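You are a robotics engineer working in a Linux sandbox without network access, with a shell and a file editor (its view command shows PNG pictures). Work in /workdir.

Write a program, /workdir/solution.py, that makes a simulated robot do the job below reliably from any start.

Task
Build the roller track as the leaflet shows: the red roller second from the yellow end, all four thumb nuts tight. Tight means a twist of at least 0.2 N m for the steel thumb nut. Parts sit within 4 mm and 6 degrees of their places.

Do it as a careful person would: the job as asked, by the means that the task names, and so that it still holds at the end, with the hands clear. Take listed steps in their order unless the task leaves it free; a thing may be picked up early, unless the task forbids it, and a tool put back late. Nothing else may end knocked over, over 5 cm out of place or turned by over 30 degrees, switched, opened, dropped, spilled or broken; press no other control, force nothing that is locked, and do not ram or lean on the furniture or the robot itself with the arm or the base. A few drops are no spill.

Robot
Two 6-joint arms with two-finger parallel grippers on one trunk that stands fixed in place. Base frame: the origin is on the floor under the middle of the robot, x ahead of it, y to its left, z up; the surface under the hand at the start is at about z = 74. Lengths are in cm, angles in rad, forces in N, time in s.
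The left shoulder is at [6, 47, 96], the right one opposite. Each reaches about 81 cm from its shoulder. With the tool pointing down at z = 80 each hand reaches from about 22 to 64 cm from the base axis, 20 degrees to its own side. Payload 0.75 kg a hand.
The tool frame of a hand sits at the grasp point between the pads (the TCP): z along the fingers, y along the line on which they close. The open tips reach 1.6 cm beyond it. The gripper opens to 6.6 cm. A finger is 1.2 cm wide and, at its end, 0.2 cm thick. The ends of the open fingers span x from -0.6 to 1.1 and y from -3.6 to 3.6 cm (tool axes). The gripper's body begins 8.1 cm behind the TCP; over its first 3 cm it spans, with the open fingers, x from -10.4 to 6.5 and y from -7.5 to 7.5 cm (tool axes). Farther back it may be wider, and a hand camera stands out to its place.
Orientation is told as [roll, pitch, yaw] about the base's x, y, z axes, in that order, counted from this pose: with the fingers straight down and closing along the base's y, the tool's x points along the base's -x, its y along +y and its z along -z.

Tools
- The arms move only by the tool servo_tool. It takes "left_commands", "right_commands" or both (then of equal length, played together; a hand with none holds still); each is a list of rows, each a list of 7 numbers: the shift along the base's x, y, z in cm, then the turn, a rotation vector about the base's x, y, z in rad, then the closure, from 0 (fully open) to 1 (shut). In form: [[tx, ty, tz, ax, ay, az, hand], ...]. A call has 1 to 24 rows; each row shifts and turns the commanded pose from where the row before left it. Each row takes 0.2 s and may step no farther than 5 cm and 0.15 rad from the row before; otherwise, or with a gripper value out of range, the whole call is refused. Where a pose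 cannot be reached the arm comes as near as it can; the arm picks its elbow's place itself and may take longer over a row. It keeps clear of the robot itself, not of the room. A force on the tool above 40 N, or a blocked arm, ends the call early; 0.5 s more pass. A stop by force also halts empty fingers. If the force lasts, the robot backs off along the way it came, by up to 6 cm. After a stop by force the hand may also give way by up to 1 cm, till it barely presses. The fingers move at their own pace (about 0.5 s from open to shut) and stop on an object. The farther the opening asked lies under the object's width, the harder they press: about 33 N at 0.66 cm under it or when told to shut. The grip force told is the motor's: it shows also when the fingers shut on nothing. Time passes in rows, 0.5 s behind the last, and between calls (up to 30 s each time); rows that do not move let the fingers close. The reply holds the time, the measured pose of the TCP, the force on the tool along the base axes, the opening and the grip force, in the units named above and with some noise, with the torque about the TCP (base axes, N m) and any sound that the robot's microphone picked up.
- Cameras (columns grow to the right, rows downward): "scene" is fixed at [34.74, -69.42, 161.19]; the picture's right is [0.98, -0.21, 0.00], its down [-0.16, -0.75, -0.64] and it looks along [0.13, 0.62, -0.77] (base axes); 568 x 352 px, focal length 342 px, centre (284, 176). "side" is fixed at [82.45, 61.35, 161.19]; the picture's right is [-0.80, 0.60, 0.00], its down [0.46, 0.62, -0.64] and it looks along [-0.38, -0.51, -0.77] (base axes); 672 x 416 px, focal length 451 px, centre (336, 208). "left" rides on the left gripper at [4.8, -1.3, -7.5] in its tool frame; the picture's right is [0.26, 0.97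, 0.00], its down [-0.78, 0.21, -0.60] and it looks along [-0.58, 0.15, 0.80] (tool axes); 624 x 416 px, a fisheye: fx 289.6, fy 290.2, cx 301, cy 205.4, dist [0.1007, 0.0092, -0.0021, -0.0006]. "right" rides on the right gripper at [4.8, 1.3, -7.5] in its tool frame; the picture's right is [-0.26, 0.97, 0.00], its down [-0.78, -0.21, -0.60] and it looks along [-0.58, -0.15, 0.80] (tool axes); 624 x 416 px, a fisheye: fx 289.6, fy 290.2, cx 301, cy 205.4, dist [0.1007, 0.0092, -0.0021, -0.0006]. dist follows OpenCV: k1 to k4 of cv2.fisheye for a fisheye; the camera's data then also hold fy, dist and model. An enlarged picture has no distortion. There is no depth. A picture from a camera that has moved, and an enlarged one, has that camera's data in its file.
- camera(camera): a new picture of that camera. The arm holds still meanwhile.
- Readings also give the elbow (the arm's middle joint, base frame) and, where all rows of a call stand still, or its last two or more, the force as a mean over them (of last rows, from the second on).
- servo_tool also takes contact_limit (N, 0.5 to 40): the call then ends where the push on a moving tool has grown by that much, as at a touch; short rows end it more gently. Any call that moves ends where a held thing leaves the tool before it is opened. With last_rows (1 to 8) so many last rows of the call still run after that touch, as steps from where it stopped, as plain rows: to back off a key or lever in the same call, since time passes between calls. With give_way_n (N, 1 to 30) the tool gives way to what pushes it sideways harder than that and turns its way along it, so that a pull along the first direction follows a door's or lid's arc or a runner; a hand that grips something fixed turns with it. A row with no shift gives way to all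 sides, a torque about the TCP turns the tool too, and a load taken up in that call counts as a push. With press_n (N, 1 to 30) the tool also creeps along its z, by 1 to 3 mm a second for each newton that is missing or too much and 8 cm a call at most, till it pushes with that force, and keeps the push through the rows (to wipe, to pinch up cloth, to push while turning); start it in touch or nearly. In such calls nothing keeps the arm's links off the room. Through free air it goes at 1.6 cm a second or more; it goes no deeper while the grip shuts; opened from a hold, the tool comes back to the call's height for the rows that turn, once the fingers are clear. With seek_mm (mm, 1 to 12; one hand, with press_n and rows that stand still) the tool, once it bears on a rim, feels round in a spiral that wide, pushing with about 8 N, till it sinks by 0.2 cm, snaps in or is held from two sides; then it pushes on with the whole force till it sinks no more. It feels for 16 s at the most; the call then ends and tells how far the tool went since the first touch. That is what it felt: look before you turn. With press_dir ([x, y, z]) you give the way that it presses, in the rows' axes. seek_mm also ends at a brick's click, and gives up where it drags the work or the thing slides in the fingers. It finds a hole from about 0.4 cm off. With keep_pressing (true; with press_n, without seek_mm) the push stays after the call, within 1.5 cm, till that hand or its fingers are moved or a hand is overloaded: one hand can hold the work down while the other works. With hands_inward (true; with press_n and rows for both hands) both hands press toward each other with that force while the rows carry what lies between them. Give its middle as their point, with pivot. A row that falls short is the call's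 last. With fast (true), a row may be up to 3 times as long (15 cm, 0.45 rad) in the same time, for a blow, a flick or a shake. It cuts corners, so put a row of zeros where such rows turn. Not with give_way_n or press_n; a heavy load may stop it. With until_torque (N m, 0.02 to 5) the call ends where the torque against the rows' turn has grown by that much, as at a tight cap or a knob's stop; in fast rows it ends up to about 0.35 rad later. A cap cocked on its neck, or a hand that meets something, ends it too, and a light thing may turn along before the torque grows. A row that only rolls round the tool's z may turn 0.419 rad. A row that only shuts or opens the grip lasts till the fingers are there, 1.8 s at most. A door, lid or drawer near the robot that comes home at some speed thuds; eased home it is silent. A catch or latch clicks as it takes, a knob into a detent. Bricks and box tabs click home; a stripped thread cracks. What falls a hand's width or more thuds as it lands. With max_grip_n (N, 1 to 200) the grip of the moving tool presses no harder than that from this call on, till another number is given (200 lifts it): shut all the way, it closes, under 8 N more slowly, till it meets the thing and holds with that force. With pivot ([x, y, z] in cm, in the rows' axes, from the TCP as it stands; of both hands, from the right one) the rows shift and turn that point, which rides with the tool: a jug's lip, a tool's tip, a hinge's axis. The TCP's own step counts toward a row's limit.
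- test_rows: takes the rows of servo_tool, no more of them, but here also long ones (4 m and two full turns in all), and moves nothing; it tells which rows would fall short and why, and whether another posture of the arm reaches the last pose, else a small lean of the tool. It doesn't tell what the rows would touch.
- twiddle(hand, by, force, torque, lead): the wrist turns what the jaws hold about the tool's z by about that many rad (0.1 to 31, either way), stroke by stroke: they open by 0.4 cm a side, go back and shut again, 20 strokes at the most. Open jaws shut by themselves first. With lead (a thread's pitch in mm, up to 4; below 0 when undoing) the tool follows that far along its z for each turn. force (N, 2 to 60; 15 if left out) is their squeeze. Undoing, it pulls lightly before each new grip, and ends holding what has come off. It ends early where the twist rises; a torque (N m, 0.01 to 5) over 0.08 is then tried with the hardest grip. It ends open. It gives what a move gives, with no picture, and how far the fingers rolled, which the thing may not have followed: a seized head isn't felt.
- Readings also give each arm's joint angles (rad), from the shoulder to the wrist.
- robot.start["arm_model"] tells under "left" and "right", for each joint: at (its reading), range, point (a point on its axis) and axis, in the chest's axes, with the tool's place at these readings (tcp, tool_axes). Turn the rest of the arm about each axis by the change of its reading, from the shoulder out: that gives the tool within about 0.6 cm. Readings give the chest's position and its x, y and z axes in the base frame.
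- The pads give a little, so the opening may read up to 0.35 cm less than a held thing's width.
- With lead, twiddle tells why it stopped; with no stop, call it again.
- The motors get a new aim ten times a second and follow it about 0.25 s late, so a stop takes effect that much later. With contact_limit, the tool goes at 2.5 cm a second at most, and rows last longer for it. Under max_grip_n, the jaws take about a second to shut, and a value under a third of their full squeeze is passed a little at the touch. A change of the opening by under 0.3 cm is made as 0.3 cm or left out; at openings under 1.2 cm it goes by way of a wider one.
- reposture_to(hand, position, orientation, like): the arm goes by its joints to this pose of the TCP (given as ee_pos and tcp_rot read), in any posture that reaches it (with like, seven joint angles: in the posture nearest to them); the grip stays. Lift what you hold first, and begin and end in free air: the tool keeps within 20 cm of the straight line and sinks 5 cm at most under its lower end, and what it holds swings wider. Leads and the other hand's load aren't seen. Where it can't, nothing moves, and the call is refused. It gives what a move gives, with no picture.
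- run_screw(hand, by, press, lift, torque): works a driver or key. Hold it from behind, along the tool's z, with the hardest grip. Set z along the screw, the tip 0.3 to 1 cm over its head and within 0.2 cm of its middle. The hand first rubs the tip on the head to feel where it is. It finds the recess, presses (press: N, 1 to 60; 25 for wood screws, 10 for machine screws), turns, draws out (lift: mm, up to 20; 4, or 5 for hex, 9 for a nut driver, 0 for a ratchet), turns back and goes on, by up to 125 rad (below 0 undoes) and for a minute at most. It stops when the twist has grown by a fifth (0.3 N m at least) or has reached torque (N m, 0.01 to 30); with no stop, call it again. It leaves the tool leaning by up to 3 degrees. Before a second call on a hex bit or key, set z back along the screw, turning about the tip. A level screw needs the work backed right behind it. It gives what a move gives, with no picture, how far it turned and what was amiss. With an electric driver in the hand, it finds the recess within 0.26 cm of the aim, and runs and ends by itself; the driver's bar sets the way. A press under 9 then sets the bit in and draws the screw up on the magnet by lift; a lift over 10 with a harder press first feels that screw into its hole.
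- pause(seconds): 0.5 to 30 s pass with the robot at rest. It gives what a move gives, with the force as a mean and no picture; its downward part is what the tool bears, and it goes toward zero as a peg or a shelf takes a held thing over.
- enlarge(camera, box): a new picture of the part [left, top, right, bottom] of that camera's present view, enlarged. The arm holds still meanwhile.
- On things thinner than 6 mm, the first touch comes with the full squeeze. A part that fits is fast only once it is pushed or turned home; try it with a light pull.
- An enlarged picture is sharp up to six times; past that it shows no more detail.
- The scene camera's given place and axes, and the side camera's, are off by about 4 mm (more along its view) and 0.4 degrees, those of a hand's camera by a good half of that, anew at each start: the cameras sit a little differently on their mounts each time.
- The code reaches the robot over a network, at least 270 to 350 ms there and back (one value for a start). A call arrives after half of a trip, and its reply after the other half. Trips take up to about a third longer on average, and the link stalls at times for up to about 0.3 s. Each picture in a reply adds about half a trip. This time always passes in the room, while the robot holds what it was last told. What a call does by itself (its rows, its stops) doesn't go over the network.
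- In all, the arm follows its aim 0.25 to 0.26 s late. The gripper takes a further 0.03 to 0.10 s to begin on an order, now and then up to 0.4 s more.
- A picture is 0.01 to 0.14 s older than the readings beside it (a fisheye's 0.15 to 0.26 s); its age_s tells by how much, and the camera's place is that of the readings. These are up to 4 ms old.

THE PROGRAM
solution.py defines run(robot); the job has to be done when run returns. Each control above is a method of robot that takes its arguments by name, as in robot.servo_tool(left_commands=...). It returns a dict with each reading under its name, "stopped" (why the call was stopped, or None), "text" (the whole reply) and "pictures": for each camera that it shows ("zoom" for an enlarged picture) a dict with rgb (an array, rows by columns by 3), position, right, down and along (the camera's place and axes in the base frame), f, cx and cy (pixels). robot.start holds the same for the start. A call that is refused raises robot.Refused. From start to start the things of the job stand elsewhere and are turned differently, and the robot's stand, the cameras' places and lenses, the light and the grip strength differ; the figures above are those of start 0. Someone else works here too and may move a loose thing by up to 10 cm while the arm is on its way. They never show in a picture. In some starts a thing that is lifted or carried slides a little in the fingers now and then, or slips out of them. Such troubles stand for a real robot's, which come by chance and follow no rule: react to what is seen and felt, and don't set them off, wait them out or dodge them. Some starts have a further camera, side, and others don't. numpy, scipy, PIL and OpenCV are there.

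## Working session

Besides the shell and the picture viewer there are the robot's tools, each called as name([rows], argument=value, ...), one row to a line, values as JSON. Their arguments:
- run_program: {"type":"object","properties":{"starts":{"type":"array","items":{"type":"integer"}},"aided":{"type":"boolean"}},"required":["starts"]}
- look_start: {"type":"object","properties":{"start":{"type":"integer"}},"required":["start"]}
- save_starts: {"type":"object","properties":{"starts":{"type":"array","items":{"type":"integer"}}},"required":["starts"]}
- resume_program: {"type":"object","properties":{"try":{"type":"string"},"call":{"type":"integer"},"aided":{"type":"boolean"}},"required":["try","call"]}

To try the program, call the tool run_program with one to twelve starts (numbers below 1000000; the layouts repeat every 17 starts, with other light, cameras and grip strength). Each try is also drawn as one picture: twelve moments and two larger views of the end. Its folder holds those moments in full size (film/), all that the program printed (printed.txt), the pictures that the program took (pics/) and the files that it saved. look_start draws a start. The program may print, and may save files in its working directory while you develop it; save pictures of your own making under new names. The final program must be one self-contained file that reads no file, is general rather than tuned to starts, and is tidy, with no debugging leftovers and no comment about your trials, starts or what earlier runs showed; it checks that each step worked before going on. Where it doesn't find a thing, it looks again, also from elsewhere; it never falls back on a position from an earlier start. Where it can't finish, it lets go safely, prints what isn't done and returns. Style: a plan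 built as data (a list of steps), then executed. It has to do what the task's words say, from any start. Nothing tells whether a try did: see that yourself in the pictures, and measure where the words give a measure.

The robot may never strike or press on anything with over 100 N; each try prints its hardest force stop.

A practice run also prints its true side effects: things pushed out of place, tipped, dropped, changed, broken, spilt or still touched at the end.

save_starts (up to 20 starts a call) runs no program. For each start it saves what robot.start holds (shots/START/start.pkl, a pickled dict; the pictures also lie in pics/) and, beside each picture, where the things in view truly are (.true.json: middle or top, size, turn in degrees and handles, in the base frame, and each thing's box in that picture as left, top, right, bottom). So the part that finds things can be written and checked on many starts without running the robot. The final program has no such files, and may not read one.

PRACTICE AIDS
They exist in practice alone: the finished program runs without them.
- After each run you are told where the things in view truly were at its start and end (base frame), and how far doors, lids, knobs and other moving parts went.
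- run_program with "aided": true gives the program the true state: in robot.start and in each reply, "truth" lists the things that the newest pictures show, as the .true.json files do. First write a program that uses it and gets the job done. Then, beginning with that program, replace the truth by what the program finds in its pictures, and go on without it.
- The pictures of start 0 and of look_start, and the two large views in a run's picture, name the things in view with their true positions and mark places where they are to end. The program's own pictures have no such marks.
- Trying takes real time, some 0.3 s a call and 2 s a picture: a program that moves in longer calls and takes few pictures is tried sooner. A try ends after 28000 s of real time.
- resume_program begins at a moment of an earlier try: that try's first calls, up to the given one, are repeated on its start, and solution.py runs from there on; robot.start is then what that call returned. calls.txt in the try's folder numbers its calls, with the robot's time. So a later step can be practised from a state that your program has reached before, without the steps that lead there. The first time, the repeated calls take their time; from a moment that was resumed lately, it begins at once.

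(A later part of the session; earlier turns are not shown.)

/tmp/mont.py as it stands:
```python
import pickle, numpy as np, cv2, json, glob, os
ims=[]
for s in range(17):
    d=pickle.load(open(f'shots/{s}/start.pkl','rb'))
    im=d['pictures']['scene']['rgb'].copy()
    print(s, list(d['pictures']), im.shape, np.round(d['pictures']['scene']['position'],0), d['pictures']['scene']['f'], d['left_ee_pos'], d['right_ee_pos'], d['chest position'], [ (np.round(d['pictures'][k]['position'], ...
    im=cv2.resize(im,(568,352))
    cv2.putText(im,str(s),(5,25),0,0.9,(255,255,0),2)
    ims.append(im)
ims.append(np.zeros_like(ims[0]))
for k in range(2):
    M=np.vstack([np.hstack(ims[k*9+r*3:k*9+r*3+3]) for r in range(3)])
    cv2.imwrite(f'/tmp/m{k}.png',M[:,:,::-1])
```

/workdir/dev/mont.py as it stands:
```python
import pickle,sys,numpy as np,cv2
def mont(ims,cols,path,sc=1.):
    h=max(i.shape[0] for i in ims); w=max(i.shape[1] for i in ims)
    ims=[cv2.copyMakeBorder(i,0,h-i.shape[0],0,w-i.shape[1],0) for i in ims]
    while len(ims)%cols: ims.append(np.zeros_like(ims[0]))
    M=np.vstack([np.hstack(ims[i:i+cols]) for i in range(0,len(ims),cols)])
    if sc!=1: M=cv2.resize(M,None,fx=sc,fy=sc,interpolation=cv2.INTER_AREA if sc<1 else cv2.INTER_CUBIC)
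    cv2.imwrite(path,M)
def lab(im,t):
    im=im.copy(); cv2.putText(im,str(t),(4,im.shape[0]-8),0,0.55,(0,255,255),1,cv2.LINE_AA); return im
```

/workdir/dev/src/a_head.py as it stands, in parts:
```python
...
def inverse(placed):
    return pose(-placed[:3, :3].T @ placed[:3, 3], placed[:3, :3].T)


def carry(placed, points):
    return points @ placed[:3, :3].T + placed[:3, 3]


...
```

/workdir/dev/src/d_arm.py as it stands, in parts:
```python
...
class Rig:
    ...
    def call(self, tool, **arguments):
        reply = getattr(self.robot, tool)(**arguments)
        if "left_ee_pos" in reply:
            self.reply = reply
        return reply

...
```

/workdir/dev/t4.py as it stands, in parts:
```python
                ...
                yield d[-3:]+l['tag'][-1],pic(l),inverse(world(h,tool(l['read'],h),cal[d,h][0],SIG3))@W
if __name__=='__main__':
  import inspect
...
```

```bash
cd /workdir/dev; cat src/f_watch.py src/g_hands.py x0.py xa.py x3.py
```

```text
# ---------------------------------------------------------------- looking

class Watcher:
    """Keeps the calibration and the bench up to date from the pictures of the hand cameras."""

    def __init__(self, robot):
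        self.rig = Rig(robot)
        self.calibration = self.rig.calibration
        self.bench = Bench(self.calibration)

    def camera(self, picture):
        return self.calibration.camera(picture.hand, picture.joints)

    def obstacles(self, picture, but):
        """The shapes that may hide something, with their poses in the camera's axes."""
        view, hand_view = inverse(self.camera(picture)), inverse(self.calibration.mount(picture.hand))
        return [(part.kind.shape, view @ self.bench.place_of(part) if part.held is None else hand_view @ part.held)
                for part in self.bench.parts if part is not but]

    def see_frame(self, picture):
        """Fits the frame, with the bars that are on it, and corrects the calibration by it."""
        def locate():
            return inverse(self.camera(picture)) @ self.calibration.frame()

        shape = frame_shape()
        for part in self.bench.parts:
            if part.mounted and part.kind.round_about is None:
                shape.include(part.kind.shape, part.seat)
        obstacles, guess = self.obstacles(picture, None), locate()
        looseness = self.calibration.looseness(locate) + spread(0.06, 0.004, inverse(guess))
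        fit = search_shape(picture, shape, guess, looseness, obstacles)
        if fit.count and fit.quality < 0.7:
            fit = max(fit, search_shape(picture, shape, fit.placed, looseness, obstacles), key=lambda each: each.quality)
        report("  frame", picture.hand, "q %.2f n %d" % (fit.quality, fit.count), to_twist(inverse(guess) @ fit.placed) * (10, 10, 10, 1e3, 1e3, 1e3))
        picture.fits.append((shape, fit.placed, obstacles))
        if fit.quality < 0.5 or fit.count < 60:
            return False
        self.calibration.observe(locate, fit)
        return True

    def see_part(self, picture, part, shift=0.5, turn=0.05):
        """Fits a part that lies about where it is thought to, and notes its place."""
        kind, camera = part.kind, self.camera(picture)
        guess = inverse(camera) @ part.placed
        looseness = spread((shift, shift, 0.3 if kind.round_about == 0 else 0.12),
                           (0.008, 0.008, 0.001 if kind is NUT else turn))
        obstacles = self.obstacles(picture, part) + [(frame_shape(), inverse(camera) @ self.calibration.frame())]
        fit = search_shape(picture, kind.shape, guess, looseness, obstacles)
        report("  part", kind.name, "q %.2f n %d" % (fit.quality, fit.count), to_twist(inverse(guess) @ fit.placed) * (10, 10, 10, 1e3, 1e3, 1e3))
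        picture.fits.append((kind.shape, fit.placed, obstacles))
        if fit.quality < 0.55 or fit.count < 30:
            return False
        part.placed = kind.upright(camera @ fit.placed)
        return True

    def see_held(self, picture, part):
        """Fits the part in the hand, and notes how it sits there."""
        kind, mount = part.kind, self.calibration.mount(picture.hand)
        looseness = spread((0.3, 0.1, 0.25), (0.01, 0.03 if kind is NUT else 0.06, 0.02), inverse(part.held))
        guess = inverse(mount) @ part.held
        fit = search_shape(picture, kind.shape, guess, looseness)
        report("  held", kind.name, "q %.2f n %d" % (fit.quality, fit.count), to_twist(mount @ fit.placed @ inverse(part.held)) * (10, 10, 10, 1e3, 1e3, 1e3), (mount @ fit.placed)[:3, 3])
        picture.fits.append((kind.shape, fit.placed, ()))
        if fit.quality < 0.5 or fit.count < 15:
            return False
        part.held = mount @ fit.placed
        return True


# ---------------------------------------------------------------- handling

EMPTY_HEIGHT, CARRY_HEIGHT = 86.5, 88.0


class Builder(Watcher):
    """The actions that the plan is made of. Each checks its own outcome and raises Trouble if it failed."""

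    def park(self, arm):
        rest = upright_tool((30, 44 * SIDE[arm.hand], 100))
        if np.linalg.norm((arm.tool - rest)[:3, 3]) > 3:
            arm.follow(arm.route(rest, EMPTY_HEIGHT, 4.8))

    def hover_rise(self, tool, least):
        """How high above a pose the wide open hand clears all things."""
        points = carry(tool, hand_points(FULL_OPENING + 1))
        return max(least, np.max(cell_values(self.bench.heights(), points) - points[:, 2]) + 1.0)

    def take(self, part, target, mounting=False):
        """Grips a part so that it can be left at the target; gives the arm and the tool's pose there."""
        hold = self.bench.best_hold(part, part.placed, target, mounting)
        if hold is None:
            raise Trouble(f"no hand can carry the {part.kind.name} there")
        arm, expected, width = self.rig.arms[hold.hand], part.placed, part.kind.size[1]
        self.park(self.rig.arms[OTHER[arm.hand]])
        arm.order_opening(FULL_OPENING)
        arm.follow(arm.route(within_reach(arm.hand, shifted(hold.take, self.hover_rise(hold.take, 4.5) * Z)), EMPTY_HEIGHT))
        if not self.see_part(arm.look(), part):
            self.find_again(arm, part)
            raise Trouble(f"the {part.kind.name} was not where it had been")
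        take = part.placed @ inverse(expected) @ hold.take
        arm.open_to(width + 1.3)
        above = shifted(take, (2 * part.kind.bite + 0.8) * Z)
        arm.move(above)
        arm.settle(above, 0.25, tries=2)
        arm.move(take)
        arm.settle(take, 0.16, tries=2)
        arm.open_to(0)
        part.held = inverse(arm.tool) @ part.placed
        part.held[1, 3] = 0
        if abs(arm.opening - width + 0.1) > 0.4 or not self.see_held(arm.look(), part):
            self.let_go(arm, part)
            raise Trouble(f"the grip on the {part.kind.name} failed")
        return arm, hold.leave

    def let_go(self, arm, part, gap=1.0):
        part.placed, part.held = part.kind.upright(arm.tool @ part.held), None
        arm.open_to(part.kind.size[1] + gap)
        arm.move(within_reach(arm.hand, shifted(arm.tool, 4.5 * Z)))

    def bring_over(self, arm, part, leave, rise):
        """Carries the held part to above its target, and measures there how it sits in the hand."""
        arm.follow(arm.route(within_reach(arm.hand, shifted(leave, rise * Z)), CARRY_HEIGHT, 3.0))
        picture = arm.look()
        if not self.see_held(picture, part):
            raise Trouble(f"the {part.kind.name} is not seen in the hand")
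        return picture

    @staticmethod
    def aim(part, target, leave):
        """The tool's pose, near the planned one, that puts the held part on its target."""
        now = leave @ part.held
        if part.kind.round_about is None:
            nearest = max((target @ spin for spin, _ in part.kind.spins()), key=lambda placed: dot(placed[:3, 0], now[:3, 0]))
            return nearest @ inverse(part.held)
        mine, wanted = now[:3, part.kind.round_about], target[:3, part.kind.round_about]
        turn = rotation(np.cross(mine, wanted) * np.sign(dot(mine, wanted)))
        return pose(target[:3, 3], turn @ now[:3, :3]) @ inverse(part.held)

    def transfer(self, part, target):
        """Takes a part from the table and lays it down elsewhere on it."""
        arm, leave = self.take(part, target)
        self.bring_over(arm, part, leave, 3.0)
        goal = self.aim(part, target, leave)
        arm.move(shifted(goal, 0.6 * Z))
        arm.move(shifted(goal, -0.1 * Z), 0.7, touching=True)
        if arm.tool[2, 3] > goal[2, 3] + 0.15:
            arm.move(shifted(goal, -0.1 * Z), 0.7, touching=True)
        self.let_go(arm, part)

    def wiggle(self, arm, goal, pivot, radius, turn):
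        """Circles round a pose that lies below the touch, and turns to and fro about a pivot."""
        path = []
        for share in np.linspace(0, 1, 21):
            angle, size = 3 * 2 * np.pi * share, min(1, 0.4 + share, 12 * (1 - share))
            offset = size * radius * np.array([np.cos(angle), np.sin(angle), 0])
            swung = pose(pivot + offset, rotation(size * turn * np.sin(angle / 1.5) * Z)) @ pose(-pivot) @ goal
            path.append(self.calibration.joints(arm.hand, swung))
        arm.follow(path, touching=True)

    def set_in(self, arm, part, leave):
        """Lowers the held part onto its pins or into its slots, and feels whether it has gone home."""
        kind = part.kind
        self.see_frame(self.bring_over(arm, part, leave, kind.entry + 2.0))
        seat = self.calibration.frame() @ part.seat
        goal = self.aim(part, seat, leave)
        above = shifted(goal, (kind.entry + 0.45) * Z)
        arm.move(above)
        arm.settle(above, 0.13, kind.size[0] / 3, 5)
        for depth in (kind.entry - 0.7, -0.2):
            pressed = shifted(goal, depth * Z)
            arm.move(pressed, 1.0, touching=True)
            for radius in (0.15, 0.25, 0.35, 0.35, None):
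                short = (arm.tool @ part.held)[2, 3] - seat[2, 3] - depth
                report("   insert", kind.name, depth, radius, round(short, 2), 10 * (arm.tool - goal)[:2, 3], arm.lead * 1000)
                if short < 0.42:
                    break
                if radius is None:
                    raise Trouble(f"the {kind.name} does not go in")
                self.wiggle(arm, pressed, goal[:3, 3], radius, radius / 10)
        self.let_go(arm, part, 0.7)

    def mount(self, part):
        arm, leave = self.take(part, self.calibration.frame() @ part.seat, mounting=True)
        self.set_in(arm, part, leave)
        arm.open_to(FULL_OPENING)
        picture = arm.look()
        self.calibration.loosen_frame(0.03, 0.002)
        part.mounted = True
        self.see_frame(picture)
        part.placed = self.calibration.frame() @ part.seat
        seen = self.see_part(picture, part)
        error = to_twist(inverse(self.calibration.frame() @ part.seat) @ part.placed)
        report("   seated", seen, error * (10, 10, 10, 57, 57, 57))
        if not seen or np.linalg.norm(error[:3]) > 0.35:
            part.mounted = False
            raise Trouble(f"the {part.kind.name} is not in its place")

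    def make_ready(self, part):
        """Lays a part where it is out of the frame's way, and where the hand that will mount it can take it."""
        bench = self.bench
        target = (bench.work_place if bench.lane.any() else self.calibration.frame()) @ part.seat
        for _ in range(4):
            direct = bench.best_hold(part, part.placed, target, mounting=True)
            if direct and direct.cost < 1.5 and not bench.in_lane(part, part.placed):
                return
            self.transfer(part, self.next_spot(part, target))
        raise Trouble(f"the {part.kind.name} cannot be brought within reach")

    def next_spot(self, part, target):
        bench = self.bench
        mounter = bench.best_hold(part, target, target, mounting=True)
        if mounter is None:
            raise Trouble(f"the place of the {part.kind.name} is out of reach")
        carriers = [hand for hand in HANDS if bench.hold(hand, part, part.placed, part.placed)]
        options = [((hand,), 57, True) for hand in carriers if bench.hold(hand, part, target, target, True)]
        options += [(HANDS, 58, True), (HANDS, 58, False), (HANDS, 66, False)]
        for limit in (1.0, 4.0):
            for hands, reach, off_lane in options:
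                for spot in bench.spots(part, hands, reach, off_lane):
                    first = bench.best_hold(part, part.placed, spot)
                    second = first and bench.best_hold(part, spot, target, mounting=True)
                    if second and second.cost < limit:
                        return spot
        raise Trouble(f"there is no free place for the {part.kind.name}")

    def draw_frame(self, way):
        """Grips the frame's near wall with both hands and slides it along a way."""
        frame, grips = self.calibration.frame(), {}
        heights, points = self.bench.heights(), hand_points(3.8)
        for hand, arm in self.rig.arms.items():
            end, near = np.sign(frame[1, 0]) * SIDE[hand], -np.sign(frame[0, 1])
            pinch = pose((STUD_X * end, 8.65 * near, WALL_TOP - 1.4), rotation(np.pi / 2 * (1 + end) * Z))
            options = [pinch @ pose(axes=rotation(tilt * Y) @ np.diag([1.0, -1.0, -1.0])) for tilt in np.arange(0, -0.7, -0.1)]
            grips[arm] = min(options, key=lambda grip: self.bench.tool_cost(hand, frame @ grip, heights, points)
                             + 3 * (1 + grip[2, 2]))
            arm.order_opening(3.8)
        self.rig.play({arm: arm.commands(arm.route(within_reach(arm.hand, shifted(frame @ grip, 7 * Z)), 90))
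                       for arm, grip in grips.items()})
        for rise in (3.9, 3.9, 0, 0):
            self.rig.play({arm: arm.commands(arm.line(arm.tool, shifted(frame @ grip, rise * Z), 2.0))
                           for arm, grip in grips.items()})
        for arm in grips:
            arm.open_to(0)
        try:
            if any(abs(arm.opening - 2.25) > 0.3 for arm in grips):
                raise Trouble("the grip on the frame failed")
            grips = {arm: inverse(frame) @ arm.tool for arm in grips}
            for place in way:
                start, count = frame, int(np.linalg.norm((place - frame)[:2, 3]) / 4) + 1
                for share in np.linspace(0, 1, count + 1)[1:]:
                    frame = between(start, place, share)
                    self.rig.play({arm: [joints + arm.lead for joints in [arm.joints] + arm.line(arm.tool, frame @ grip, 1.0)]
                                   for arm, grip in grips.items()}, touching=True)
                    if any(np.linalg.norm((arm.tool - frame @ grip)[:3, 3]) > 2 for arm, grip in grips.items()):
                        raise Trouble("the frame does not follow")
        finally:
            self.calibration.put_frame(frame, 0.4, 0.02)
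            self.rig.play({arm: arm.commands([arm.joints]) for arm in grips})
            for arm in grips:
                arm.open_to(4.2)
            self.rig.play({arm: arm.commands(arm.line(arm.tool, within_reach(arm.hand, shifted(arm.tool, 9 * Z)), 2.5))
                           for arm in grips})

import pickle, time, os, json
np.set_printoptions(precision=1,suppress=True,linewidth=200)
PICS=[]; STATE={}
def report(*a):
    with open('report.txt','a') as f: print('%4d %6.1f'%(STATE.get('calls',0),STATE['rig'].reply['time_s']) if 'rig' in STATE else '',*a,file=f)
_call=Rig.call
def call2(self,tool,**k):
    STATE['rig']=self; STATE['calls']=STATE.get('calls',0)+1
    r=_call(self,tool,**k); self.last=r
    if r.get('stopped'): report('STOPPED',r['stopped'])
    return r
Rig.call=call2
_look=Arm.look
def flush():
    if 'pic' in STATE:
        p,meta=STATE.pop('pic'); meta['fits']=[(Outline(p,s,T,o).pixels.astype(np.float32),T) for s,T,o in p.fits]
        with open('looks.pkl','ab') as f: pickle.dump(meta,f)
def look2(self):
    flush(); p=_look(self); c=self.rig.calibration; shot=dict(self.rig.last['pictures'][self.hand]); b=STATE.get('builder')
    shot['rgb']=cv2.imencode('.png',shot['rgb'])[1]
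    STATE['pic']=p,dict(call=STATE['calls'],hand=self.hand,shot=shot,joints=p.joints,camera=c.camera(self.hand,p.joints),mount=c.mount(self.hand),opening=self.opening,truth=self.rig.last.get('truth'),frame=c.frame(),parts=[(q.kind.name,b.bench.place_of(q),q.held,q.mounted) for q in b.bench.parts] if b else [])
    return p
Arm.look=look2
KINDS={k.name:k for k in PARTS_LIST}
def save_state(b,tag):
    flush()
    S=dict(cal=b.calibration.__dict__,arms={h:(a.lead,a.closure) for h,a in b.rig.arms.items()},bench={k:v for k,v in b.bench.__dict__.items() if k not in('parts','calibration')},parts=[{**p.__dict__,'kind':p.kind.name} for p in b.bench.parts],calls=STATE['calls'],reply={k:v for k,v in b.rig.reply.items() if k!='pictures'})
    pickle.dump(S,open(f'state_{STATE["calls"]:04d}.pkl','wb')); report('STATE',tag)
def load_state(robot,path):
    S=pickle.load(open(path,'rb')); b=Builder.__new__(Builder); c=Calibration.__new__(Calibration); c.__dict__=S['cal']
    b.calibration=c; b.rig=Rig.__new__(Rig); b.rig.robot=robot; b.rig.reply=S['reply']; b.rig.calibration=c; b.rig.arms={h:Arm(b.rig,h) for h in HANDS}
    for h,a in b.rig.arms.items(): a.lead,a.closure=S['arms'][h]
    b.bench=Bench(c); b.bench.__dict__.update(S['bench']); b.bench.parts=[Part(**{**p,'kind':KINDS[p['kind']]}) for p in S['parts']]
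    STATE.update(calls=S['calls'],builder=b,rig=b.rig); return b
NAMES={'guide rail':RAIL,'end stop':END_STOP,'entry block':ENTRY_BLOCK,'brake roller':RED_ROLLER,'plain roller':PLAIN_ROLLER,'steel thumb nut':NUT}
def true_place(t): return flat(*t['centre'][:2],np.radians(t['yaw']+(0 if t['name'] in('guide rail','track frame') else 90)),t['centre'][2])
def truth_bench(b,T):
    t=[t for t in T if t['name']=='track frame'][0]
    b.calibration.put_frame(flat(*t['centre'][:2],np.radians(t['yaw'])),0.2,0.01)
    b.bench.parts=[Part(NAMES[t['name']],true_place(t)) for t in T if t['name'] in NAMES]
    edge=min(t['centre'][0] for t in T if t['name']=='guide rail')-3.5
    b.bench.bare[:]=(CELL_PLACES[...,0]>edge)&(np.abs(CELL_PLACES[...,1])<62)
    for p in b.bench.parts:
        if p.kind.round_about==0 and p.placed[2,3]>75.9: paint(b.bench.bare,footprint(p.placed,12,6.2),0)
def assign(b):
    W=b.bench.work_place; q=rotation(np.pi/2*Z)
    seats={RED_ROLLER:[pose((7.5,0,SLOT_FLOOR+AXLE_RADIUS),q)],PLAIN_ROLLER:[pose((x,0,SLOT_FLOOR+AXLE_RADIUS),q) for x in SLOTS if x!=7.5],
      END_STOP:[pose((BAR_X,0,BAR_TOP+2.3),q)],ENTRY_BLOCK:[pose((-BAR_X,0,BAR_TOP+1.3),q)],RAIL:[pose((0,y,WALL_TOP+1.1)) for y in(-STUD_Y,STUD_Y)],
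      NUT:[pose((x,y,WALL_TOP+2.2+.71)) for x in(-STUD_X,STUD_X) for y in(-STUD_Y,STUD_Y)]}
    for k,S in seats.items():
        for p,s in zip(sorted([p for p in b.bench.parts if p.kind is k],key=lambda p:p.placed[1,3]),sorted(S,key=lambda s:(W@s)[1,3])): p.seat=s
def find_again(self,arm,part):
    T=self.rig.call('camera',camera='scene')['truth']+self.rig.call('camera',camera=arm.hand)['truth']
    C=[true_place(t) for t in T if NAMES.get(t['name']) is part.kind]
    C=[c for c in C if all(np.linalg.norm((c-self.bench.place_of(o))[:2,3])>1.2 for o in self.bench.parts if o is not part and o.kind is part.kind)]
    part.placed=min(C,key=lambda c:np.linalg.norm((c-part.placed)[:2,3])); report('found again',part.placed[:3,3])
Watcher.find_again=find_again
def leaned(hand,T,reach=58.5):
    d=T[:3,3]-SHOULDER[hand]; d[2]=0; ax=np.cross(unit(d),Z)
    for t in np.arange(0,0.9,0.03):
        T1=pose(T[:3,3],rotation(ax*t)@T[:3,:3])
        if np.linalg.norm(T1[:3,3]-20*T1[:3,2]-SHOULDER[hand])<reach: break
    return T1
def calibrate(b,views):
    A=b.rig.arms; cx,cy=b.calibration.frame()[:2,3]
    for h,a in A.items():
        s=SIDE[h]; b.park(A[OTHER[h]]); a.order_opening(6.6)
        for dx,dy,z,yaw in views:
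            a.follow(a.route(leaned(h,upright_tool((cx+dx,cy+dy*s,z),yaw*s)),90)); b.see_frame(a.look())
def attempt(b,f,*a):
    report('DO',f.__name__,[x.kind.name for x in a if isinstance(x,Part)])
    for k in range(3):
        try: f(*a); break
        except Trouble as e:
            report('TROUBLE',e); print('TROUBLE',e)
            if any(p.held is not None for p in b.bench.parts) or k==2: flush(); raise
    save_state(b,f.__name__)
def run(robot):
    b=Builder(robot); STATE['builder']=b; truth_bench(b,robot.start['truth']); t0=time.time()
    calibrate(b,[(-4,10,98,0),(-8,18,90,-1.57),(-6,8,90,1.3)])
    way=b.bench.plan_drag(); assign(b); report('way',[(w[:2,3],round(np.degrees(heading(w)))) for w in way])
    of=lambda k:[p for p in b.bench.parts if p.kind is k]
    try:
        for k in (RAIL,END_STOP,ENTRY_BLOCK,NUT,RED_ROLLER,PLAIN_ROLLER):
            for p in sorted(of(k),key=lambda p:p.placed[0,3]): attempt(b,b.make_ready,p)
        attempt(b,b.draw_frame,way); b.bench.lane[:]=0
        calibrate(b,[(0,10,92,0),(0,18,88,-1.57)])
        for k in (RED_ROLLER,PLAIN_ROLLER,END_STOP,ENTRY_BLOCK,RAIL):
            for p in of(k): attempt(b,b.mount,p)
    except Trouble: pass
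    flush(); print('end',time.time()-t0,time.process_time())
```

View /workdir/start0/pics/000_side.png

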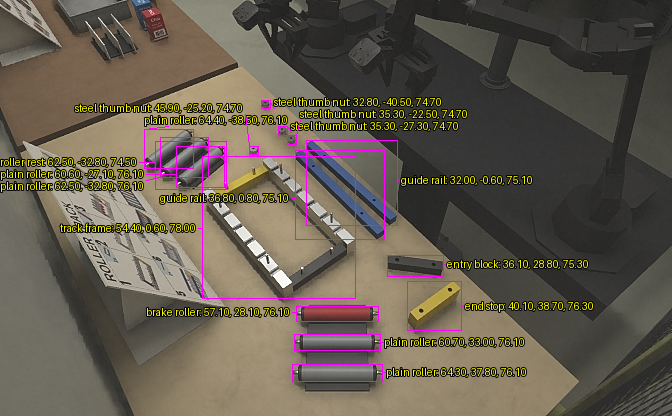

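```bash
cd /workdir/dev; cat ld.py; cat src/*.py x0.py xa.py x3.py > ../solution.py; python -c "import ast;ast.parse(open('../solution.py').read())"; ls ../runs | tail -30; ls ../shots/0 ../shots/0/pics
```

```text
import glob,pickle,sys,time
for f in sorted(glob.glob('/workdir/dev/src/*.py')): exec(compile(open(f).read(),f,'exec'))
from mont import *
np.set_printoptions(precision=2,suppress=True,linewidth=200)
def draw(p,shape,T,obst=(),sc=1,im=None,col=(255,0,255)):
    if im is None:
        im=np.clip(p.rgb,0,255).astype(np.uint8)[:,:,::-1].copy(); 
        im=cv2.resize(im,None,fx=sc,fy=sc,interpolation=cv2.INTER_CUBIC)
        cs,_=cv2.findContours(cv2.resize(p.blind,None,fx=sc,fy=sc,interpolation=0),cv2.RETR_LIST,cv2.CHAIN_APPROX_SIMPLE); cv2.drawContours(im,cs,-1,(0,200,0),1)
    if shape is not None:
        o=Outline(p,shape,T,obst)
        for u in o.pixels: cv2.circle(im,tuple(np.round(((u+.5)*sc-.5)*16).astype(int)),9,col,-1,cv2.LINE_AA,4)
    return im
def plot(series,w=900,h=260,title=''):
    im=np.full((h,w,3),255,np.uint8); lo=min(np.min(s) for s in series); hi=max(np.max(s) for s in series)+1e-9
    for s,c in zip(series,[(0,0,0),(0,0,255),(255,0,0),(0,160,0),(200,0,200),(0,150,200)]):
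        P=np.c_[np.linspace(30,w-10,len(s)),h-15-(np.array(s)-lo)/(hi-lo)*(h-30)].astype(np.int32); cv2.polylines(im,[P],False,c,1,cv2.LINE_AA)
        for p in P: cv2.circle(im,tuple(p),2,c,-1)
    cv2.putText(im,'%.1f %s'%(hi,title),(0,12),0,.45,(0,0,0)); cv2.putText(im,'%.1f'%lo,(0,h-3),0,.45,(0,0,0)); return im
001_start0
003_start10
004_start10
004_start27
004_start44
005_start101
005_start102
005_start103
005_start104
005_start105
005_start106
005_start107
005_start108
005_start109
005_start110
005_start111
005_start112
006_start0
006_start105
006_start109
007_start0
007_start109
008_start0
009_start0
009_start105
009_start109
../shots/0:
pics
start.pkl

../shots/0/pics:
000_left.json
000_left.png
000_left.true.json
000_right.json
000_right.png
000_right.true.json
000_scene.json
000_scene.png
000_scene.true.json
000_side.json
000_side.png
000_side.true.json
```

run_program(starts=[0,105,109], aided=true)

```text
start 0: the program ran to its end; ended at 341 s after 191 calls; force stops 0; side effects: rt rest0 is still touched; rt rest0 does not stay where it was left; picture: runs/010_start0/film.png
truly, at the start (base frame, cm): track frame middle [54.4, 0.6, 78.0], turned -87.0 degrees; plain roller middle [64.3, 37.8, 76.1], turned -127.0 degrees; plain roller middle [60.7, 33.0, 76.1], turned -127.0 degrees; plain roller middle [60.6, -27.1, 76.1], turned -71.0 degrees; plain roller middle [62.5, -32.8, 76.1], turned -71.0 degrees; brake roller middle [57.1, 28.1, 76.1], turned -127.0 degrees; plain roller middle [64.4, -38.5, 76.1], turned -71.0 degrees; guide rail middle [32.0, -0.6, 75.1], turned -88.0 degrees; guide rail middle [36.8, 0.8, 75.1], turned -89.0 degrees; end stop middle [40.1, 38.7, 76.3], turned -91.0 degrees; entry block middle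 [36.1, 28.8, 75.3], turned -136.0 degrees; steel thumb nut middle [35.3, -27.3, 74.7], turned 8.0 degrees; steel thumb nut middle [45.9, -25.2, 74.7], turned 80.0 degrees; steel thumb nut middle [35.3, -22.5, 74.7], turned 21.0 degrees; steel thumb nut middle [32.8, -40.5, 74.7], turned -155.0 degrees; roller rest middle [62.5, -32.8, 74.5], turned -71.0 degrees
truly, at the end (base frame, cm): track frame middle [39.4, 0.0, 78.0], turned -90.0 degrees; plain roller middle [72.4, 31.0, 75.5], turned -125.0 degrees; plain roller middle [66.1, 23.4, 75.5], turned 59.0 degrees; plain roller middle [60.6, -27.1, 76.1], turned -71.0 degrees; plain roller middle [62.5, -32.8, 76.1], turned -71.0 degrees; brake roller middle [60.7, 12.9, 75.5], turned -121.0 degrees; plain roller middle [64.4, -38.5, 76.1], turned -71.0 degrees; guide rail middle [47.5, 48.0, 75.1], turned 15.0 degrees; guide rail middle [47.6, 54.0, 75.1], turned 15.0 degrees; end stop middle [42.1, -31.4, 76.3], turned 105.0 degrees; entry block middle [36.1, 28.8, 75.3], turned -136.0 degrees; steel thumb nut middle [35.3, -27.3, 74.7], turned 8.0 degrees; steel thumb nut middle [44.8, 22.5, 74.7], turned 150.0 degrees; steel thumb nut middle [34.3, 21.0, 74.7], turned 60.0 degrees; steel thumb nut middle [32.8, -40.5, 74.7], turned -155.0 degrees; roller rest middle [39.7, -1.6, 78.1], turned -91.0 degrees
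TROUBLE the red roller is not seen in the hand
end 568.1337869167328 7.085215788

start 105: the program ran to its end; ended at 660 s after 378 calls; force stops 0; side effects: none; picture: runs/010_start105/film.png
truly, at the start (base frame, cm): track frame middle [52.4, 2.9, 78.0], turned 87.0 degrees; plain roller middle [55.9, 44.2, 75.5], turned -98.0 degrees; plain roller middle [49.2, 30.8, 76.1], turned -91.0 degrees; plain roller middle [55.4, -23.2, 76.1], turned -108.0 degrees; plain roller middle [53.5, -28.9, 76.1], turned -108.0 degrees; brake roller middle [49.1, 24.8, 76.1], turned -91.0 degrees; plain roller middle [51.7, -34.6, 76.1], turned -108.0 degrees; guide rail middle [27.5, 1.9, 75.1], turned -91.0 degrees; guide rail middle [34.4, 2.6, 75.1], turned -86.0 degrees; end stop middle [36.0, 27.5, 76.3], turned -8.0 degrees; entry block middle [28.8, 33.5, 75.3], turned 15.0 degrees; steel thumb nut middle [38.3, -27.4, 74.7], turned 64.0 degrees; steel thumb nut middle [31.0, -37.4, 74.7], turned -32.0 degrees; steel thumb nut middle [32.2, -21.1, 74.7], turned 178.0 degrees; steel thumb nut middle [53.3, -43.8, 74.7], turned -54.0 degrees; roller rest middle [53.5, -28.9, 74.5], turned -108.0 degrees
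truly, at the end (base frame, cm): track frame middle [36.4, -0.2, 78.0], turned 90.0 degrees; plain roller middle [36.4, 12.3, 78.2], turned -90.0 degrees; plain roller middle [36.6, 2.3, 78.2], turned -90.0 degrees; plain roller middle [36.5, -2.7, 78.2], turned -90.0 degrees; plain roller middle [36.3, -7.7, 78.2], turned -90.0 degrees; brake roller middle [36.6, 7.3, 78.2], turned -90.0 degrees; plain roller middle [36.3, -12.7, 78.2], turned -90.0 degrees; guide rail middle [45.1, -0.2, 79.9], turned -90.0 degrees; guide rail middle [27.7, -0.1, 79.9], turned -91.0 degrees; end stop middle [36.5, 15.6, 79.3], turned 90.0 degrees; entry block middle [36.3, -16.0, 78.3], turned -90.0 degrees; steel thumb nut middle [29.9, 27.2, 74.7], turned 120.0 degrees; steel thumb nut middle [31.0, -37.4, 74.7], turned -32.0 degrees; steel thumb nut middle [28.6, 20.9, 74.7], turned 176.0 degrees; steel thumb nut middle [53.3, -43.8, 74.7], turned -54.0 degrees; roller rest middle [49.2, 30.8, 74.5], turned -91.0 degrees
end 1131.8714706897736 16.20232586

start 109: the program ran to its end; ended at 183 s after 101 calls; force stops 0; side effects: none; picture: runs/010_start109/film.png
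truly, at the start (base frame, cm): track frame middle [54.1, 12.1, 78.0], turned -94.0 degrees; plain roller middle [62.2, 57.2, 75.5], turned -75.0 degrees; plain roller middle [49.4, 40.6, 76.1], turned -84.0 degrees; plain roller middle [58.4, -16.2, 76.1], turned -84.0 degrees; plain roller middle [59.0, -22.2, 76.1], turned -84.0 degrees; brake roller middle [49.9, 34.6, 76.1], turned -84.0 degrees; plain roller middle [59.5, -28.1, 76.1], turned -84.0 degrees; guide rail middle [27.6, 11.1, 75.1], turned -91.0 degrees; guide rail middle [37.2, 8.5, 75.1], turned -96.0 degrees; end stop middle [37.7, 37.5, 76.3], turned -4.0 degrees; entry block middle [29.5, 36.8, 75.3], turned -21.0 degrees; steel thumb nut middle [29.7, -21.6, 74.7], turned 176.0 degrees; steel thumb nut middle [36.2, -35.4, 74.7], turned 63.0 degrees; steel thumb nut middle [26.9, -12.1, 74.7], turned 78.0 degrees; steel thumb nut middle [35.2, -26.1, 74.7], turned 59.0 degrees; roller rest middle [59.0, -22.2, 74.5], turned -84.0 degrees
truly, at the end (base frame, cm): track frame middle [54.1, 12.1, 78.0], turned -94.0 degrees; plain roller middle [62.2, 57.2, 75.5], turned -75.0 degrees; plain roller middle [49.4, 40.6, 76.1], turned -84.0 degrees; plain roller middle [58.4, -16.2, 76.1], turned -84.0 degrees; plain roller middle [59.0, -22.2, 76.1], turned -84.0 degrees; brake roller middle [49.9, 34.6, 76.1], turned -84.0 degrees; plain roller middle [59.5, -28.1, 76.1], turned -84.0 degrees; guide rail middle [45.2, 50.2, 75.4], turned 6.0 degrees; guide rail middle [46.4, -34.3, 75.1], turned 120.0 degrees; end stop middle [30.0, -32.9, 76.3], turned 0.0 degrees; entry block middle [29.5, 36.8, 75.3], turned -21.0 degrees; steel thumb nut middle [29.7, -21.6, 74.7], turned 176.0 degrees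; steel thumb nut middle [36.2, -35.4, 74.7], turned 63.0 degrees; steel thumb nut middle [26.9, -12.1, 74.7], turned 78.0 degrees; steel thumb nut middle [35.2, -26.1, 74.7], turned 59.0 degrees; roller rest middle [59.0, -22.2, 74.5], turned -84.0 degrees
TROUBLE the thumb nut was not where it had been
TROUBLE the thumb nut was not where it had been
TROUBLE the thumb nut was not where it had been
end 318.77269673347473 5.46670696
```

View /workdir/runs/010_start0/film.png

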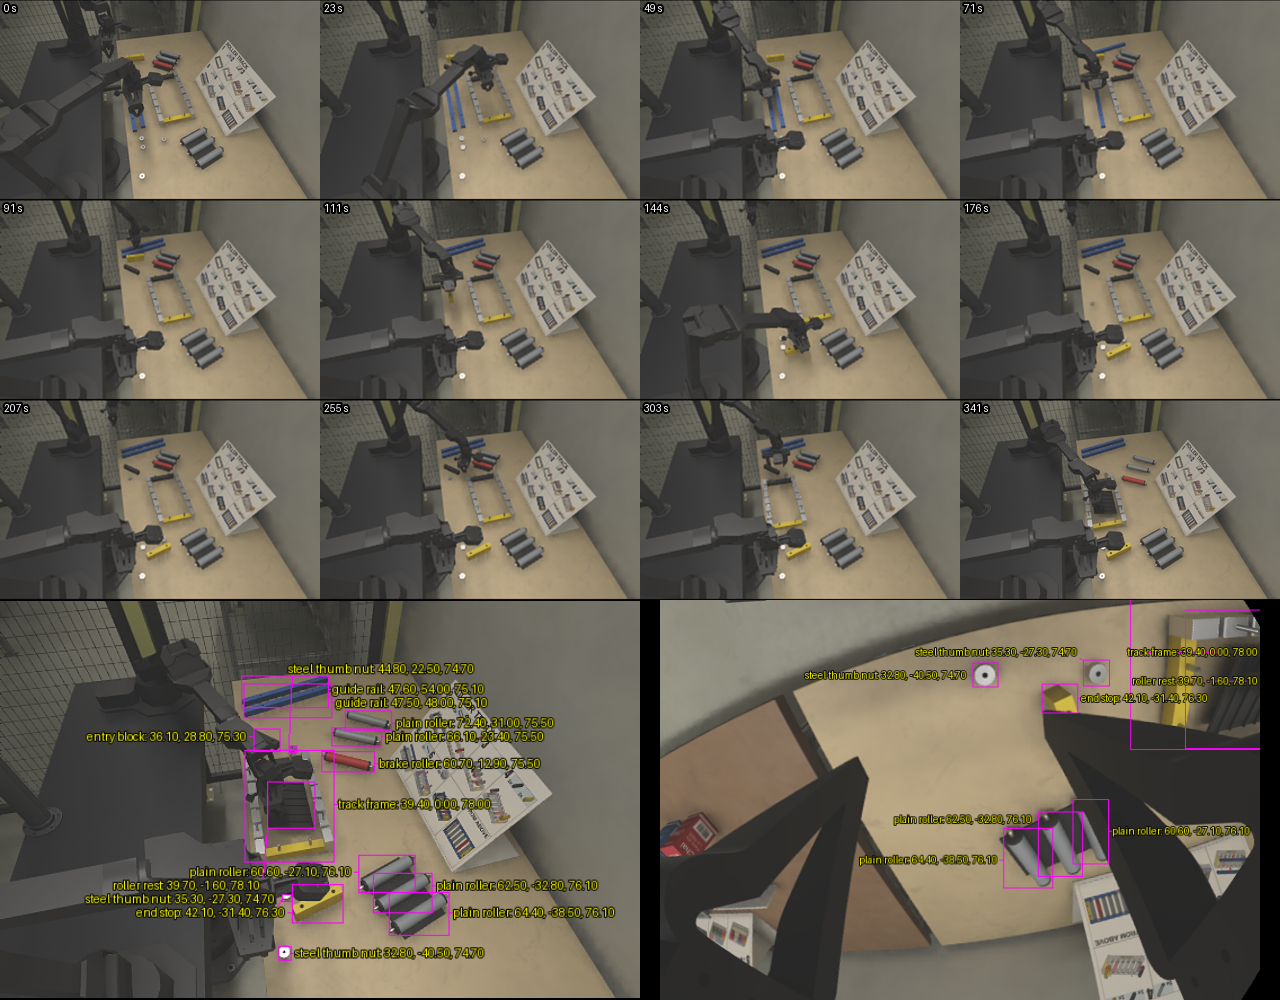

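```bash
cd /workdir/runs; cat 010_start0/report.txt | cut -c1-170; ls 010_start0
```

```text
   3    4.6   frame left q 0.76 n 474 [-16.2   4.7 -11.3  13.2  63.1 -15.8]
   5    9.0   frame left q 0.78 n 696 [ 0.7  1.8 -0.4 -2.   6.7  3.1]
   7   15.2   frame left q 0.86 n 283 [-1.7  4.3  0.3  6.   0.4  0.2]
  10   22.9   frame right q 0.74 n 444 [-16.3 -18.   10.3 -76.   91.8 -42.3]
  12   27.1   frame right q 0.71 n 705 [ 4.   0.4 -0.   1.  -3.7 -1.3]
  14   33.6   frame right q 0.92 n 286 [-1.2  1.5  0.7  4.2  1.5 -0.4]
  14   33.6 way [(array([39.5,  0. ]), -90)]
  14   33.6 DO make_ready ['rail']
  17   42.4   part rail q 0.94 n 206 [ 0.9  1.2  1.1  1.4  6.  -2.4]
  24   49.8   held rail q 0.89 n 106 [-0.3 -0.2  1.5  0.4 -5.1  3.8] [-6.1 -0.   1.8]
  27   58.1   held rail q 0.92 n 107 [ 0.2 -0.1 -0.4 -0.1 -1.3 -1.6] [-6.1 -0.   1.8]
  32   64.9 STATE make_ready
  32   64.9 DO make_ready ['rail']
  34   70.6   part rail q 0.96 n 204 [ 1.1  2.   0.1 -0.3  1.3 -4.8]
  42   79.1   held rail q 0.91 n 107 [-0.   0.3 -0.1  0.1 -1.3 -0.7] [-6.1  0.   1.2]
  45   87.6   held rail q 0.91 n 108 [-0.   0.  -0.   0.2 -3.1  0.7] [-6.1  0.   1.2]
  49   93.5 STATE make_ready
  49   93.5 DO make_ready ['end stop']
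  51   96.8   part end stop q 1.00 n 105 [ 2.9 -1.2  0.6 -0.2 -3.3  3.1]
  58  104.7   held end stop q 0.86 n 66 [-0.1  0.1 -0.5  0.5  2.1  1.2] [-0.1  0.   2. ]
  61  112.7   held end stop q 0.92 n 66 [ 0.2 -0.1 -0.4  0.4  4.7 -0.3] [-0.1  0.   2. ]
  68  127.5   part end stop q 0.95 n 104 [ 1.2 -2.2  0.2 -0.2  5.5 -2. ]
  77  137.4   held end stop q 0.80 n 59 [ 0.1  0.4 -1.2 -0.7  2.7  0.5] [-0.1  0.   2. ]
  79  143.7   held end stop q 0.85 n 59 [ 0.4  0.3 -1.2 -0.1 18.7  3.1] [-0.   0.1  1.9]
  83  149.6 STATE make_ready
  83  149.6 DO make_ready ['entry block']
  83  149.6 STATE make_ready
  83  149.6 DO make_ready ['thumb nut']
  83  149.6 STATE make_ready
  83  149.6 DO make_ready ['thumb nut']
  83  149.6 STATE make_ready
  83  149.6 DO make_ready ['thumb nut']
  85  153.2   part thumb nut q 0.96 n 78 [-1.9  0.3 -0.1  0.2 -0.2  0. ]
  90  158.6   held thumb nut q 0.76 n 46 [ 0.3  0.3 -1.7  0.  -8.9 -0.1] [-0.1  0.   1.1]
  92  164.5   held thumb nut q 0.74 n 46 [ 0.2  0.  -0.2  0.4 -1.2  0. ] [-0.1  0.   1.1]
 100  181.5   part thumb nut q 0.95 n 78 [-0.5 -2.2 -1.2  0.8 -1.1 -0. ]
 109  190.8   held thumb nut q 0.87 n 46 [-0.1  0.2 -0.1 -0.5 -0.6 -0.3] [-0.3  0.   1.1]
 111  196.4   held thumb nut q 0.80 n 45 [ 0.1 -0.1 -0.1 -0.1  2.   0.1] [-0.3  0.   1.1]
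 116  203.9 STATE make_ready
 116  203.9 DO make_ready ['thumb nut']
 119  210.8   part thumb nut q 0.94 n 78 [-0.5  1.1  0.5 -0.5  0.5 -0. ]
 124  216.5   held thumb nut q 0.72 n 46 [ 0.4  0.2 -0.3  0.4 -0.3  0. ] [0.1 0.  1.2]
 126  222.7   held thumb nut q 0.66 n 47 [-0.1  0.4 -0.1 -0.5 -2.3  0.2] [0.1 0.1 1.2]
 134  239.4   part thumb nut q 0.95 n 78 [-2.5  0.3 -1.1 -0.7 -0.7  0. ]
 143  248.8   held thumb nut q 0.78 n 46 [ 0.   0.  -0.8 -0.1  0.4  0. ] [0.1 0.  1.3]
 145  254.9   held thumb nut q 0.87 n 47 [-0.6 -0.   0.6  0.4  6.  -0. ] [0.1 0.  1.3]
 150  261.8 STATE make_ready
 150  261.8 DO make_ready ['red roller']
 150  261.8 STATE make_ready
 150  261.8 DO make_ready ['plain roller']
 150  261.8 STATE make_ready
 150  261.8 DO make_ready ['plain roller']
 150  261.8 STATE make_ready
 150  261.8 DO make_ready ['plain roller']
 150  261.8 STATE make_ready
 150  261.8 DO make_ready ['plain roller']
 150  261.8 STATE make_ready
 150  261.8 DO make_ready ['plain roller']
 150  261.8 STATE make_ready
 150  261.8 DO draw_frame []
 166  290.6 STATE draw_frame
 169  298.4   frame left q 0.87 n 329 [ 1.1 -0.5  0.  -1.  -1.5  3.9]
 171  302.8   frame left q 0.68 n 621 [ 0.9  1.6  2.3  5.  -3.1 -0.7]
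 174  310.4   frame right q 0.85 n 318 [ 1.1  0.1  0.1  1.4 -2.4 -1.4]
 176  314.8   frame right q 0.65 n 644 [-0.2 -0.1  1.4  1.9  0.7 -0.2]
 176  314.8 DO mount ['red roller']
 179  322.7   part red roller q 0.94 n 130 [ 2.8  0.6  0.7  0.  -1.2  1.5]
 188  332.4   held red roller q 0.84 n 80 [ 0.1  0.1 -0.1 -0.3  2.4 -7.9] [-3.   0.   1.1]
 191  340.1   held red roller q 0.01 n 78 [-0.   0.3 -0.2 -0.   6.   6.6] [-3.  0.  1.]
 191  340.1 TROUBLE the red roller is not seen in the hand
calls.txt
film
film.png
looks.pkl
pics
printed.txt
report.txt
solution.py
state_0032.pkl
state_0049.pkl
state_0083.pkl
state_0116.pkl
state_0150.pkl
state_0166.pkl
```

```bash
cd /workdir/dev; cat > v.py <<'E'
# usage: v.py run_dir call[,call..] [cols] [scale] [crop]
import sys,pickle,cv2,numpy as np
from mont import *
def looks(d):
    L=[]
    with open('/workdir/runs/'+d+'/looks.pkl','rb') as f:
        while 1:
            try: L.append(pickle.load(f))
            except EOFError: break
    return L
if __name__=='__main__':
    ims=[]; sc=float(sys.argv[3]) if len(sys.argv)>3 else 1; crop=eval(sys.argv[4]) if len(sys.argv)>4 else None
    for spec in sys.argv[1].split('+'):
      d,cs=spec.split(':'); L={m['call']:m for m in looks(d)}
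      for c in cs.split(','):
        raw=c.endswith('r'); m=L[int(c.rstrip('r'))]; im=cv2.imdecode(m['shot']['rgb'],1)[:,:,::-1]; im=cv2.resize(im,None,fx=sc,fy=sc,interpolation=cv2.INTER_CUBIC)
        for (px,T),col in zip([] if raw else m['fits'],[(255,0,255),(0,255,0),(255,255,0),(0,0,255)]*20):
            for u in px: cv2.circle(im,tuple(np.round(((u+.5)*sc-.5)*16).astype(int)),9,col,-1,cv2.LINE_AA,4)
        if crop: im=im[int(crop[1]*sc):int(crop[3]*sc),int(crop[0]*sc):int(crop[2]*sc)].copy()
        cv2.putText(im,d[-3:]+':'+c,(4,14),0,.5,(0,255,255),1); ims.append(im)
    n=int(sys.argv[2]) if len(sys.argv)>2 else 2
    h=max(i.shape[0] for i in ims); w=max(i.shape[1] for i in ims)
    ims=[np.pad(i,((0,h-i.shape[0]),(0,w-i.shape[1]),(0,0))) for i in ims]
    while len(ims)%n: ims.append(ims[0]*0)
    cv2.imwrite('/tmp/v.png',np.vstack([np.hstack(ims[i:i+n]) for i in range(0,len(ims),n)]))
E
python v.py 010_start0:179,188r,191r+010_start109:101 2; tail -12 ../runs/010_start109/report.txt; cat mont.py
```

```text
  87  161.2 DO make_ready ['entry block']
  87  161.2 STATE make_ready
  87  161.2 DO make_ready ['thumb nut']
  91  172.3   part thumb nut q 0.42 n 78 [ 5.4  5.6  0.5 -0.4  0.5  0. ]
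  93  172.3 found again [ 26.9 -12.1  74.7]
  93  172.3 TROUBLE the thumb nut was not where it had been
  95  176.9   part thumb nut q 0.49 n 78 [ 5.3  5.6  0.4  0.  -0.1  0. ]
  97  176.9 found again [ 26.9 -12.1  74.7]
  97  176.9 TROUBLE the thumb nut was not where it had been
  99  181.3   part thumb nut q 0.49 n 78 [ 5.6  5.5  0.5 -0.1  0.2  0. ]
 101  181.3 found again [ 26.9 -12.1  74.7]
 101  181.3 TROUBLE the thumb nut was not where it had been
import pickle,sys,numpy as np,cv2
def mont(ims,cols,path,sc=1.):
    h=max(i.shape[0] for i in ims); w=max(i.shape[1] for i in ims)
    ims=[cv2.copyMakeBorder(i,0,h-i.shape[0],0,w-i.shape[1],0) for i in ims]
    while len(ims)%cols: ims.append(np.zeros_like(ims[0]))
    M=np.vstack([np.hstack(ims[i:i+cols]) for i in range(0,len(ims),cols)])
    if sc!=1: M=cv2.resize(M,None,fx=sc,fy=sc,interpolation=cv2.INTER_AREA if sc<1 else cv2.INTER_CUBIC)
    cv2.imwrite(path,M)
def lab(im,t):
    im=im.copy(); cv2.putText(im,str(t),(4,im.shape[0]-8),0,0.55,(0,255,255),1,cv2.LINE_AA); return imTraceback (most recent call last):
  File "/workdir/dev/v.py", line 16, in <module>
    raw=c.endswith('r'); m=L[int(c.rstrip('r'))]; im=cv2.imdecode(m['shot']['rgb'],1)[:,:,::-1]; im=cv2.resize(im,None,fx=sc,fy=sc,interpolation=cv2.INTER_CUBIC)
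                           ~^^^^^^^^^^^^^^^^^^^^
KeyError: 101
```

View /tmp/v.png

```text
The path /tmp/v.png does not exist. Please provide a valid path.
```

```bash
cd /workdir/dev; python v.py 010_start0:179,188r,191r+010_start109:99 2
```

```text
(no output)
```

View /tmp/v.png

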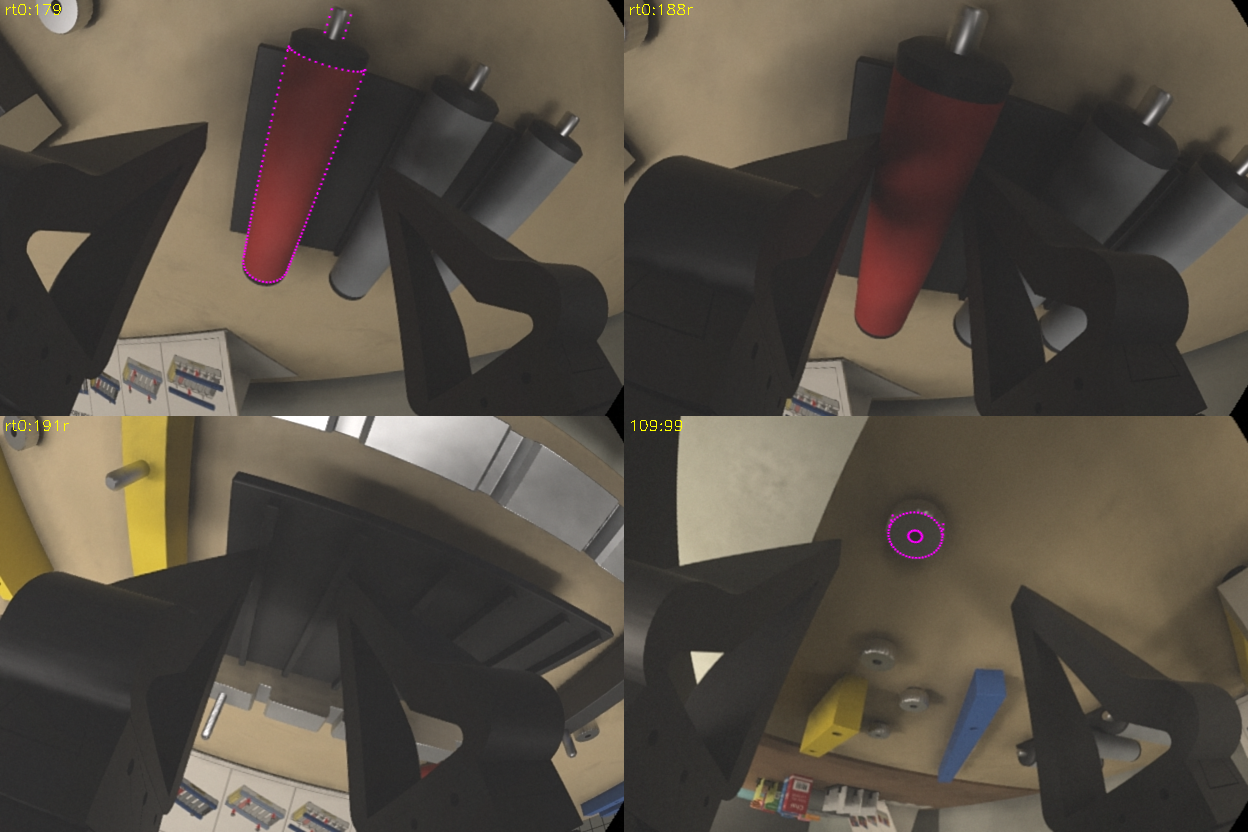

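```bash
cd /workdir/dev; python - <<'E'
from v import *
from ld import *
L={m['call']:m for m in looks('010_start0')}
for c in (179,188,191):
    m=L[c]; T=m['camera']@inverse(m['mount']); print(c,m['opening'],T[:3,3],T[:3,2],T[:3,1],[ (t['name'],t['centre'],t.get('size')) for t in m['truth'] if 'rest' in t['name'] or 'brake' in t['name']])
    print('  tips',carry(T,np.array([(x,s*m['opening']/2,z) for s in(-1,1) for x,z in((.9,1.75),(-.35,1.85))]))[:,2])
def en(d,c,box,sc,g):
    m={m['call']:m for m in looks(d)}[c]; im=cv2.imdecode(m['shot']['rgb'],1)[:,:,::-1][box[1]:box[3],box[0]:box[2]]
    return cv2.resize(np.clip(im*g,0,255).astype(np.uint8),None,fx=sc,fy=sc,interpolation=cv2.INTER_CUBIC)
mont([en('010_start0',191,(200,40,624,300),2,3.),en('010_start109',99,(230,60,360,170),4.5,2.2)],2,'/tmp/v.png')
E
sed -n 179,190p ../runs/010_start0/calls.txt | cut -c1-250
```

```text
179 6.58 [54.53 29.86 80.66] [ 0.08 -0.07 -0.99] [ 0.6   0.8  -0.01] [('brake roller', [57.1, 28.1, 76.1], [2.9, 16.8, 2.9]), ('roller rest', [60.7, 33.0, 74.5], [17.6, 12.0, 1.1])]
  tips [78.87 78.9  78.78 78.81]
188 3.06 [54.84 29.77 76.87] [ 0.09 -0.07 -0.99] [0.6 0.8 0. ] [('brake roller', [57.1, 28.1, 76.1], [2.9, 16.8, 2.9]), ('roller rest', [60.6, 32.9, 74.6], [17.6, 12.0, 1.1])]
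  tips [75.03 75.07 75.03 75.07]
191 3.04 [36.76 -7.34 81.66] [ 0.13 -0.16 -0.98] [-0.    0.99 -0.16] [('brake roller', [60.7, 12.9, 75.5], [2.9, 16.8, 2.9]), ('roller rest', [39.7, -1.7, 78.1], [17.6, 12.0, 1.1])]
  tips [80.08 80.14 79.58 79.65]
179 323.0 s camera
180 324.5 s servo_tool
181 325.6 s servo_tool
182 326.7 s servo_tool
183 327.8 s servo_tool
184 329.0 s servo_tool
185 330.1 s servo_tool
186 331.2 s servo_tool
187 332.4 s servo_tool
188 332.8 s camera
189 338.7 s servo_tool
190 340.1 s servo_tool
```

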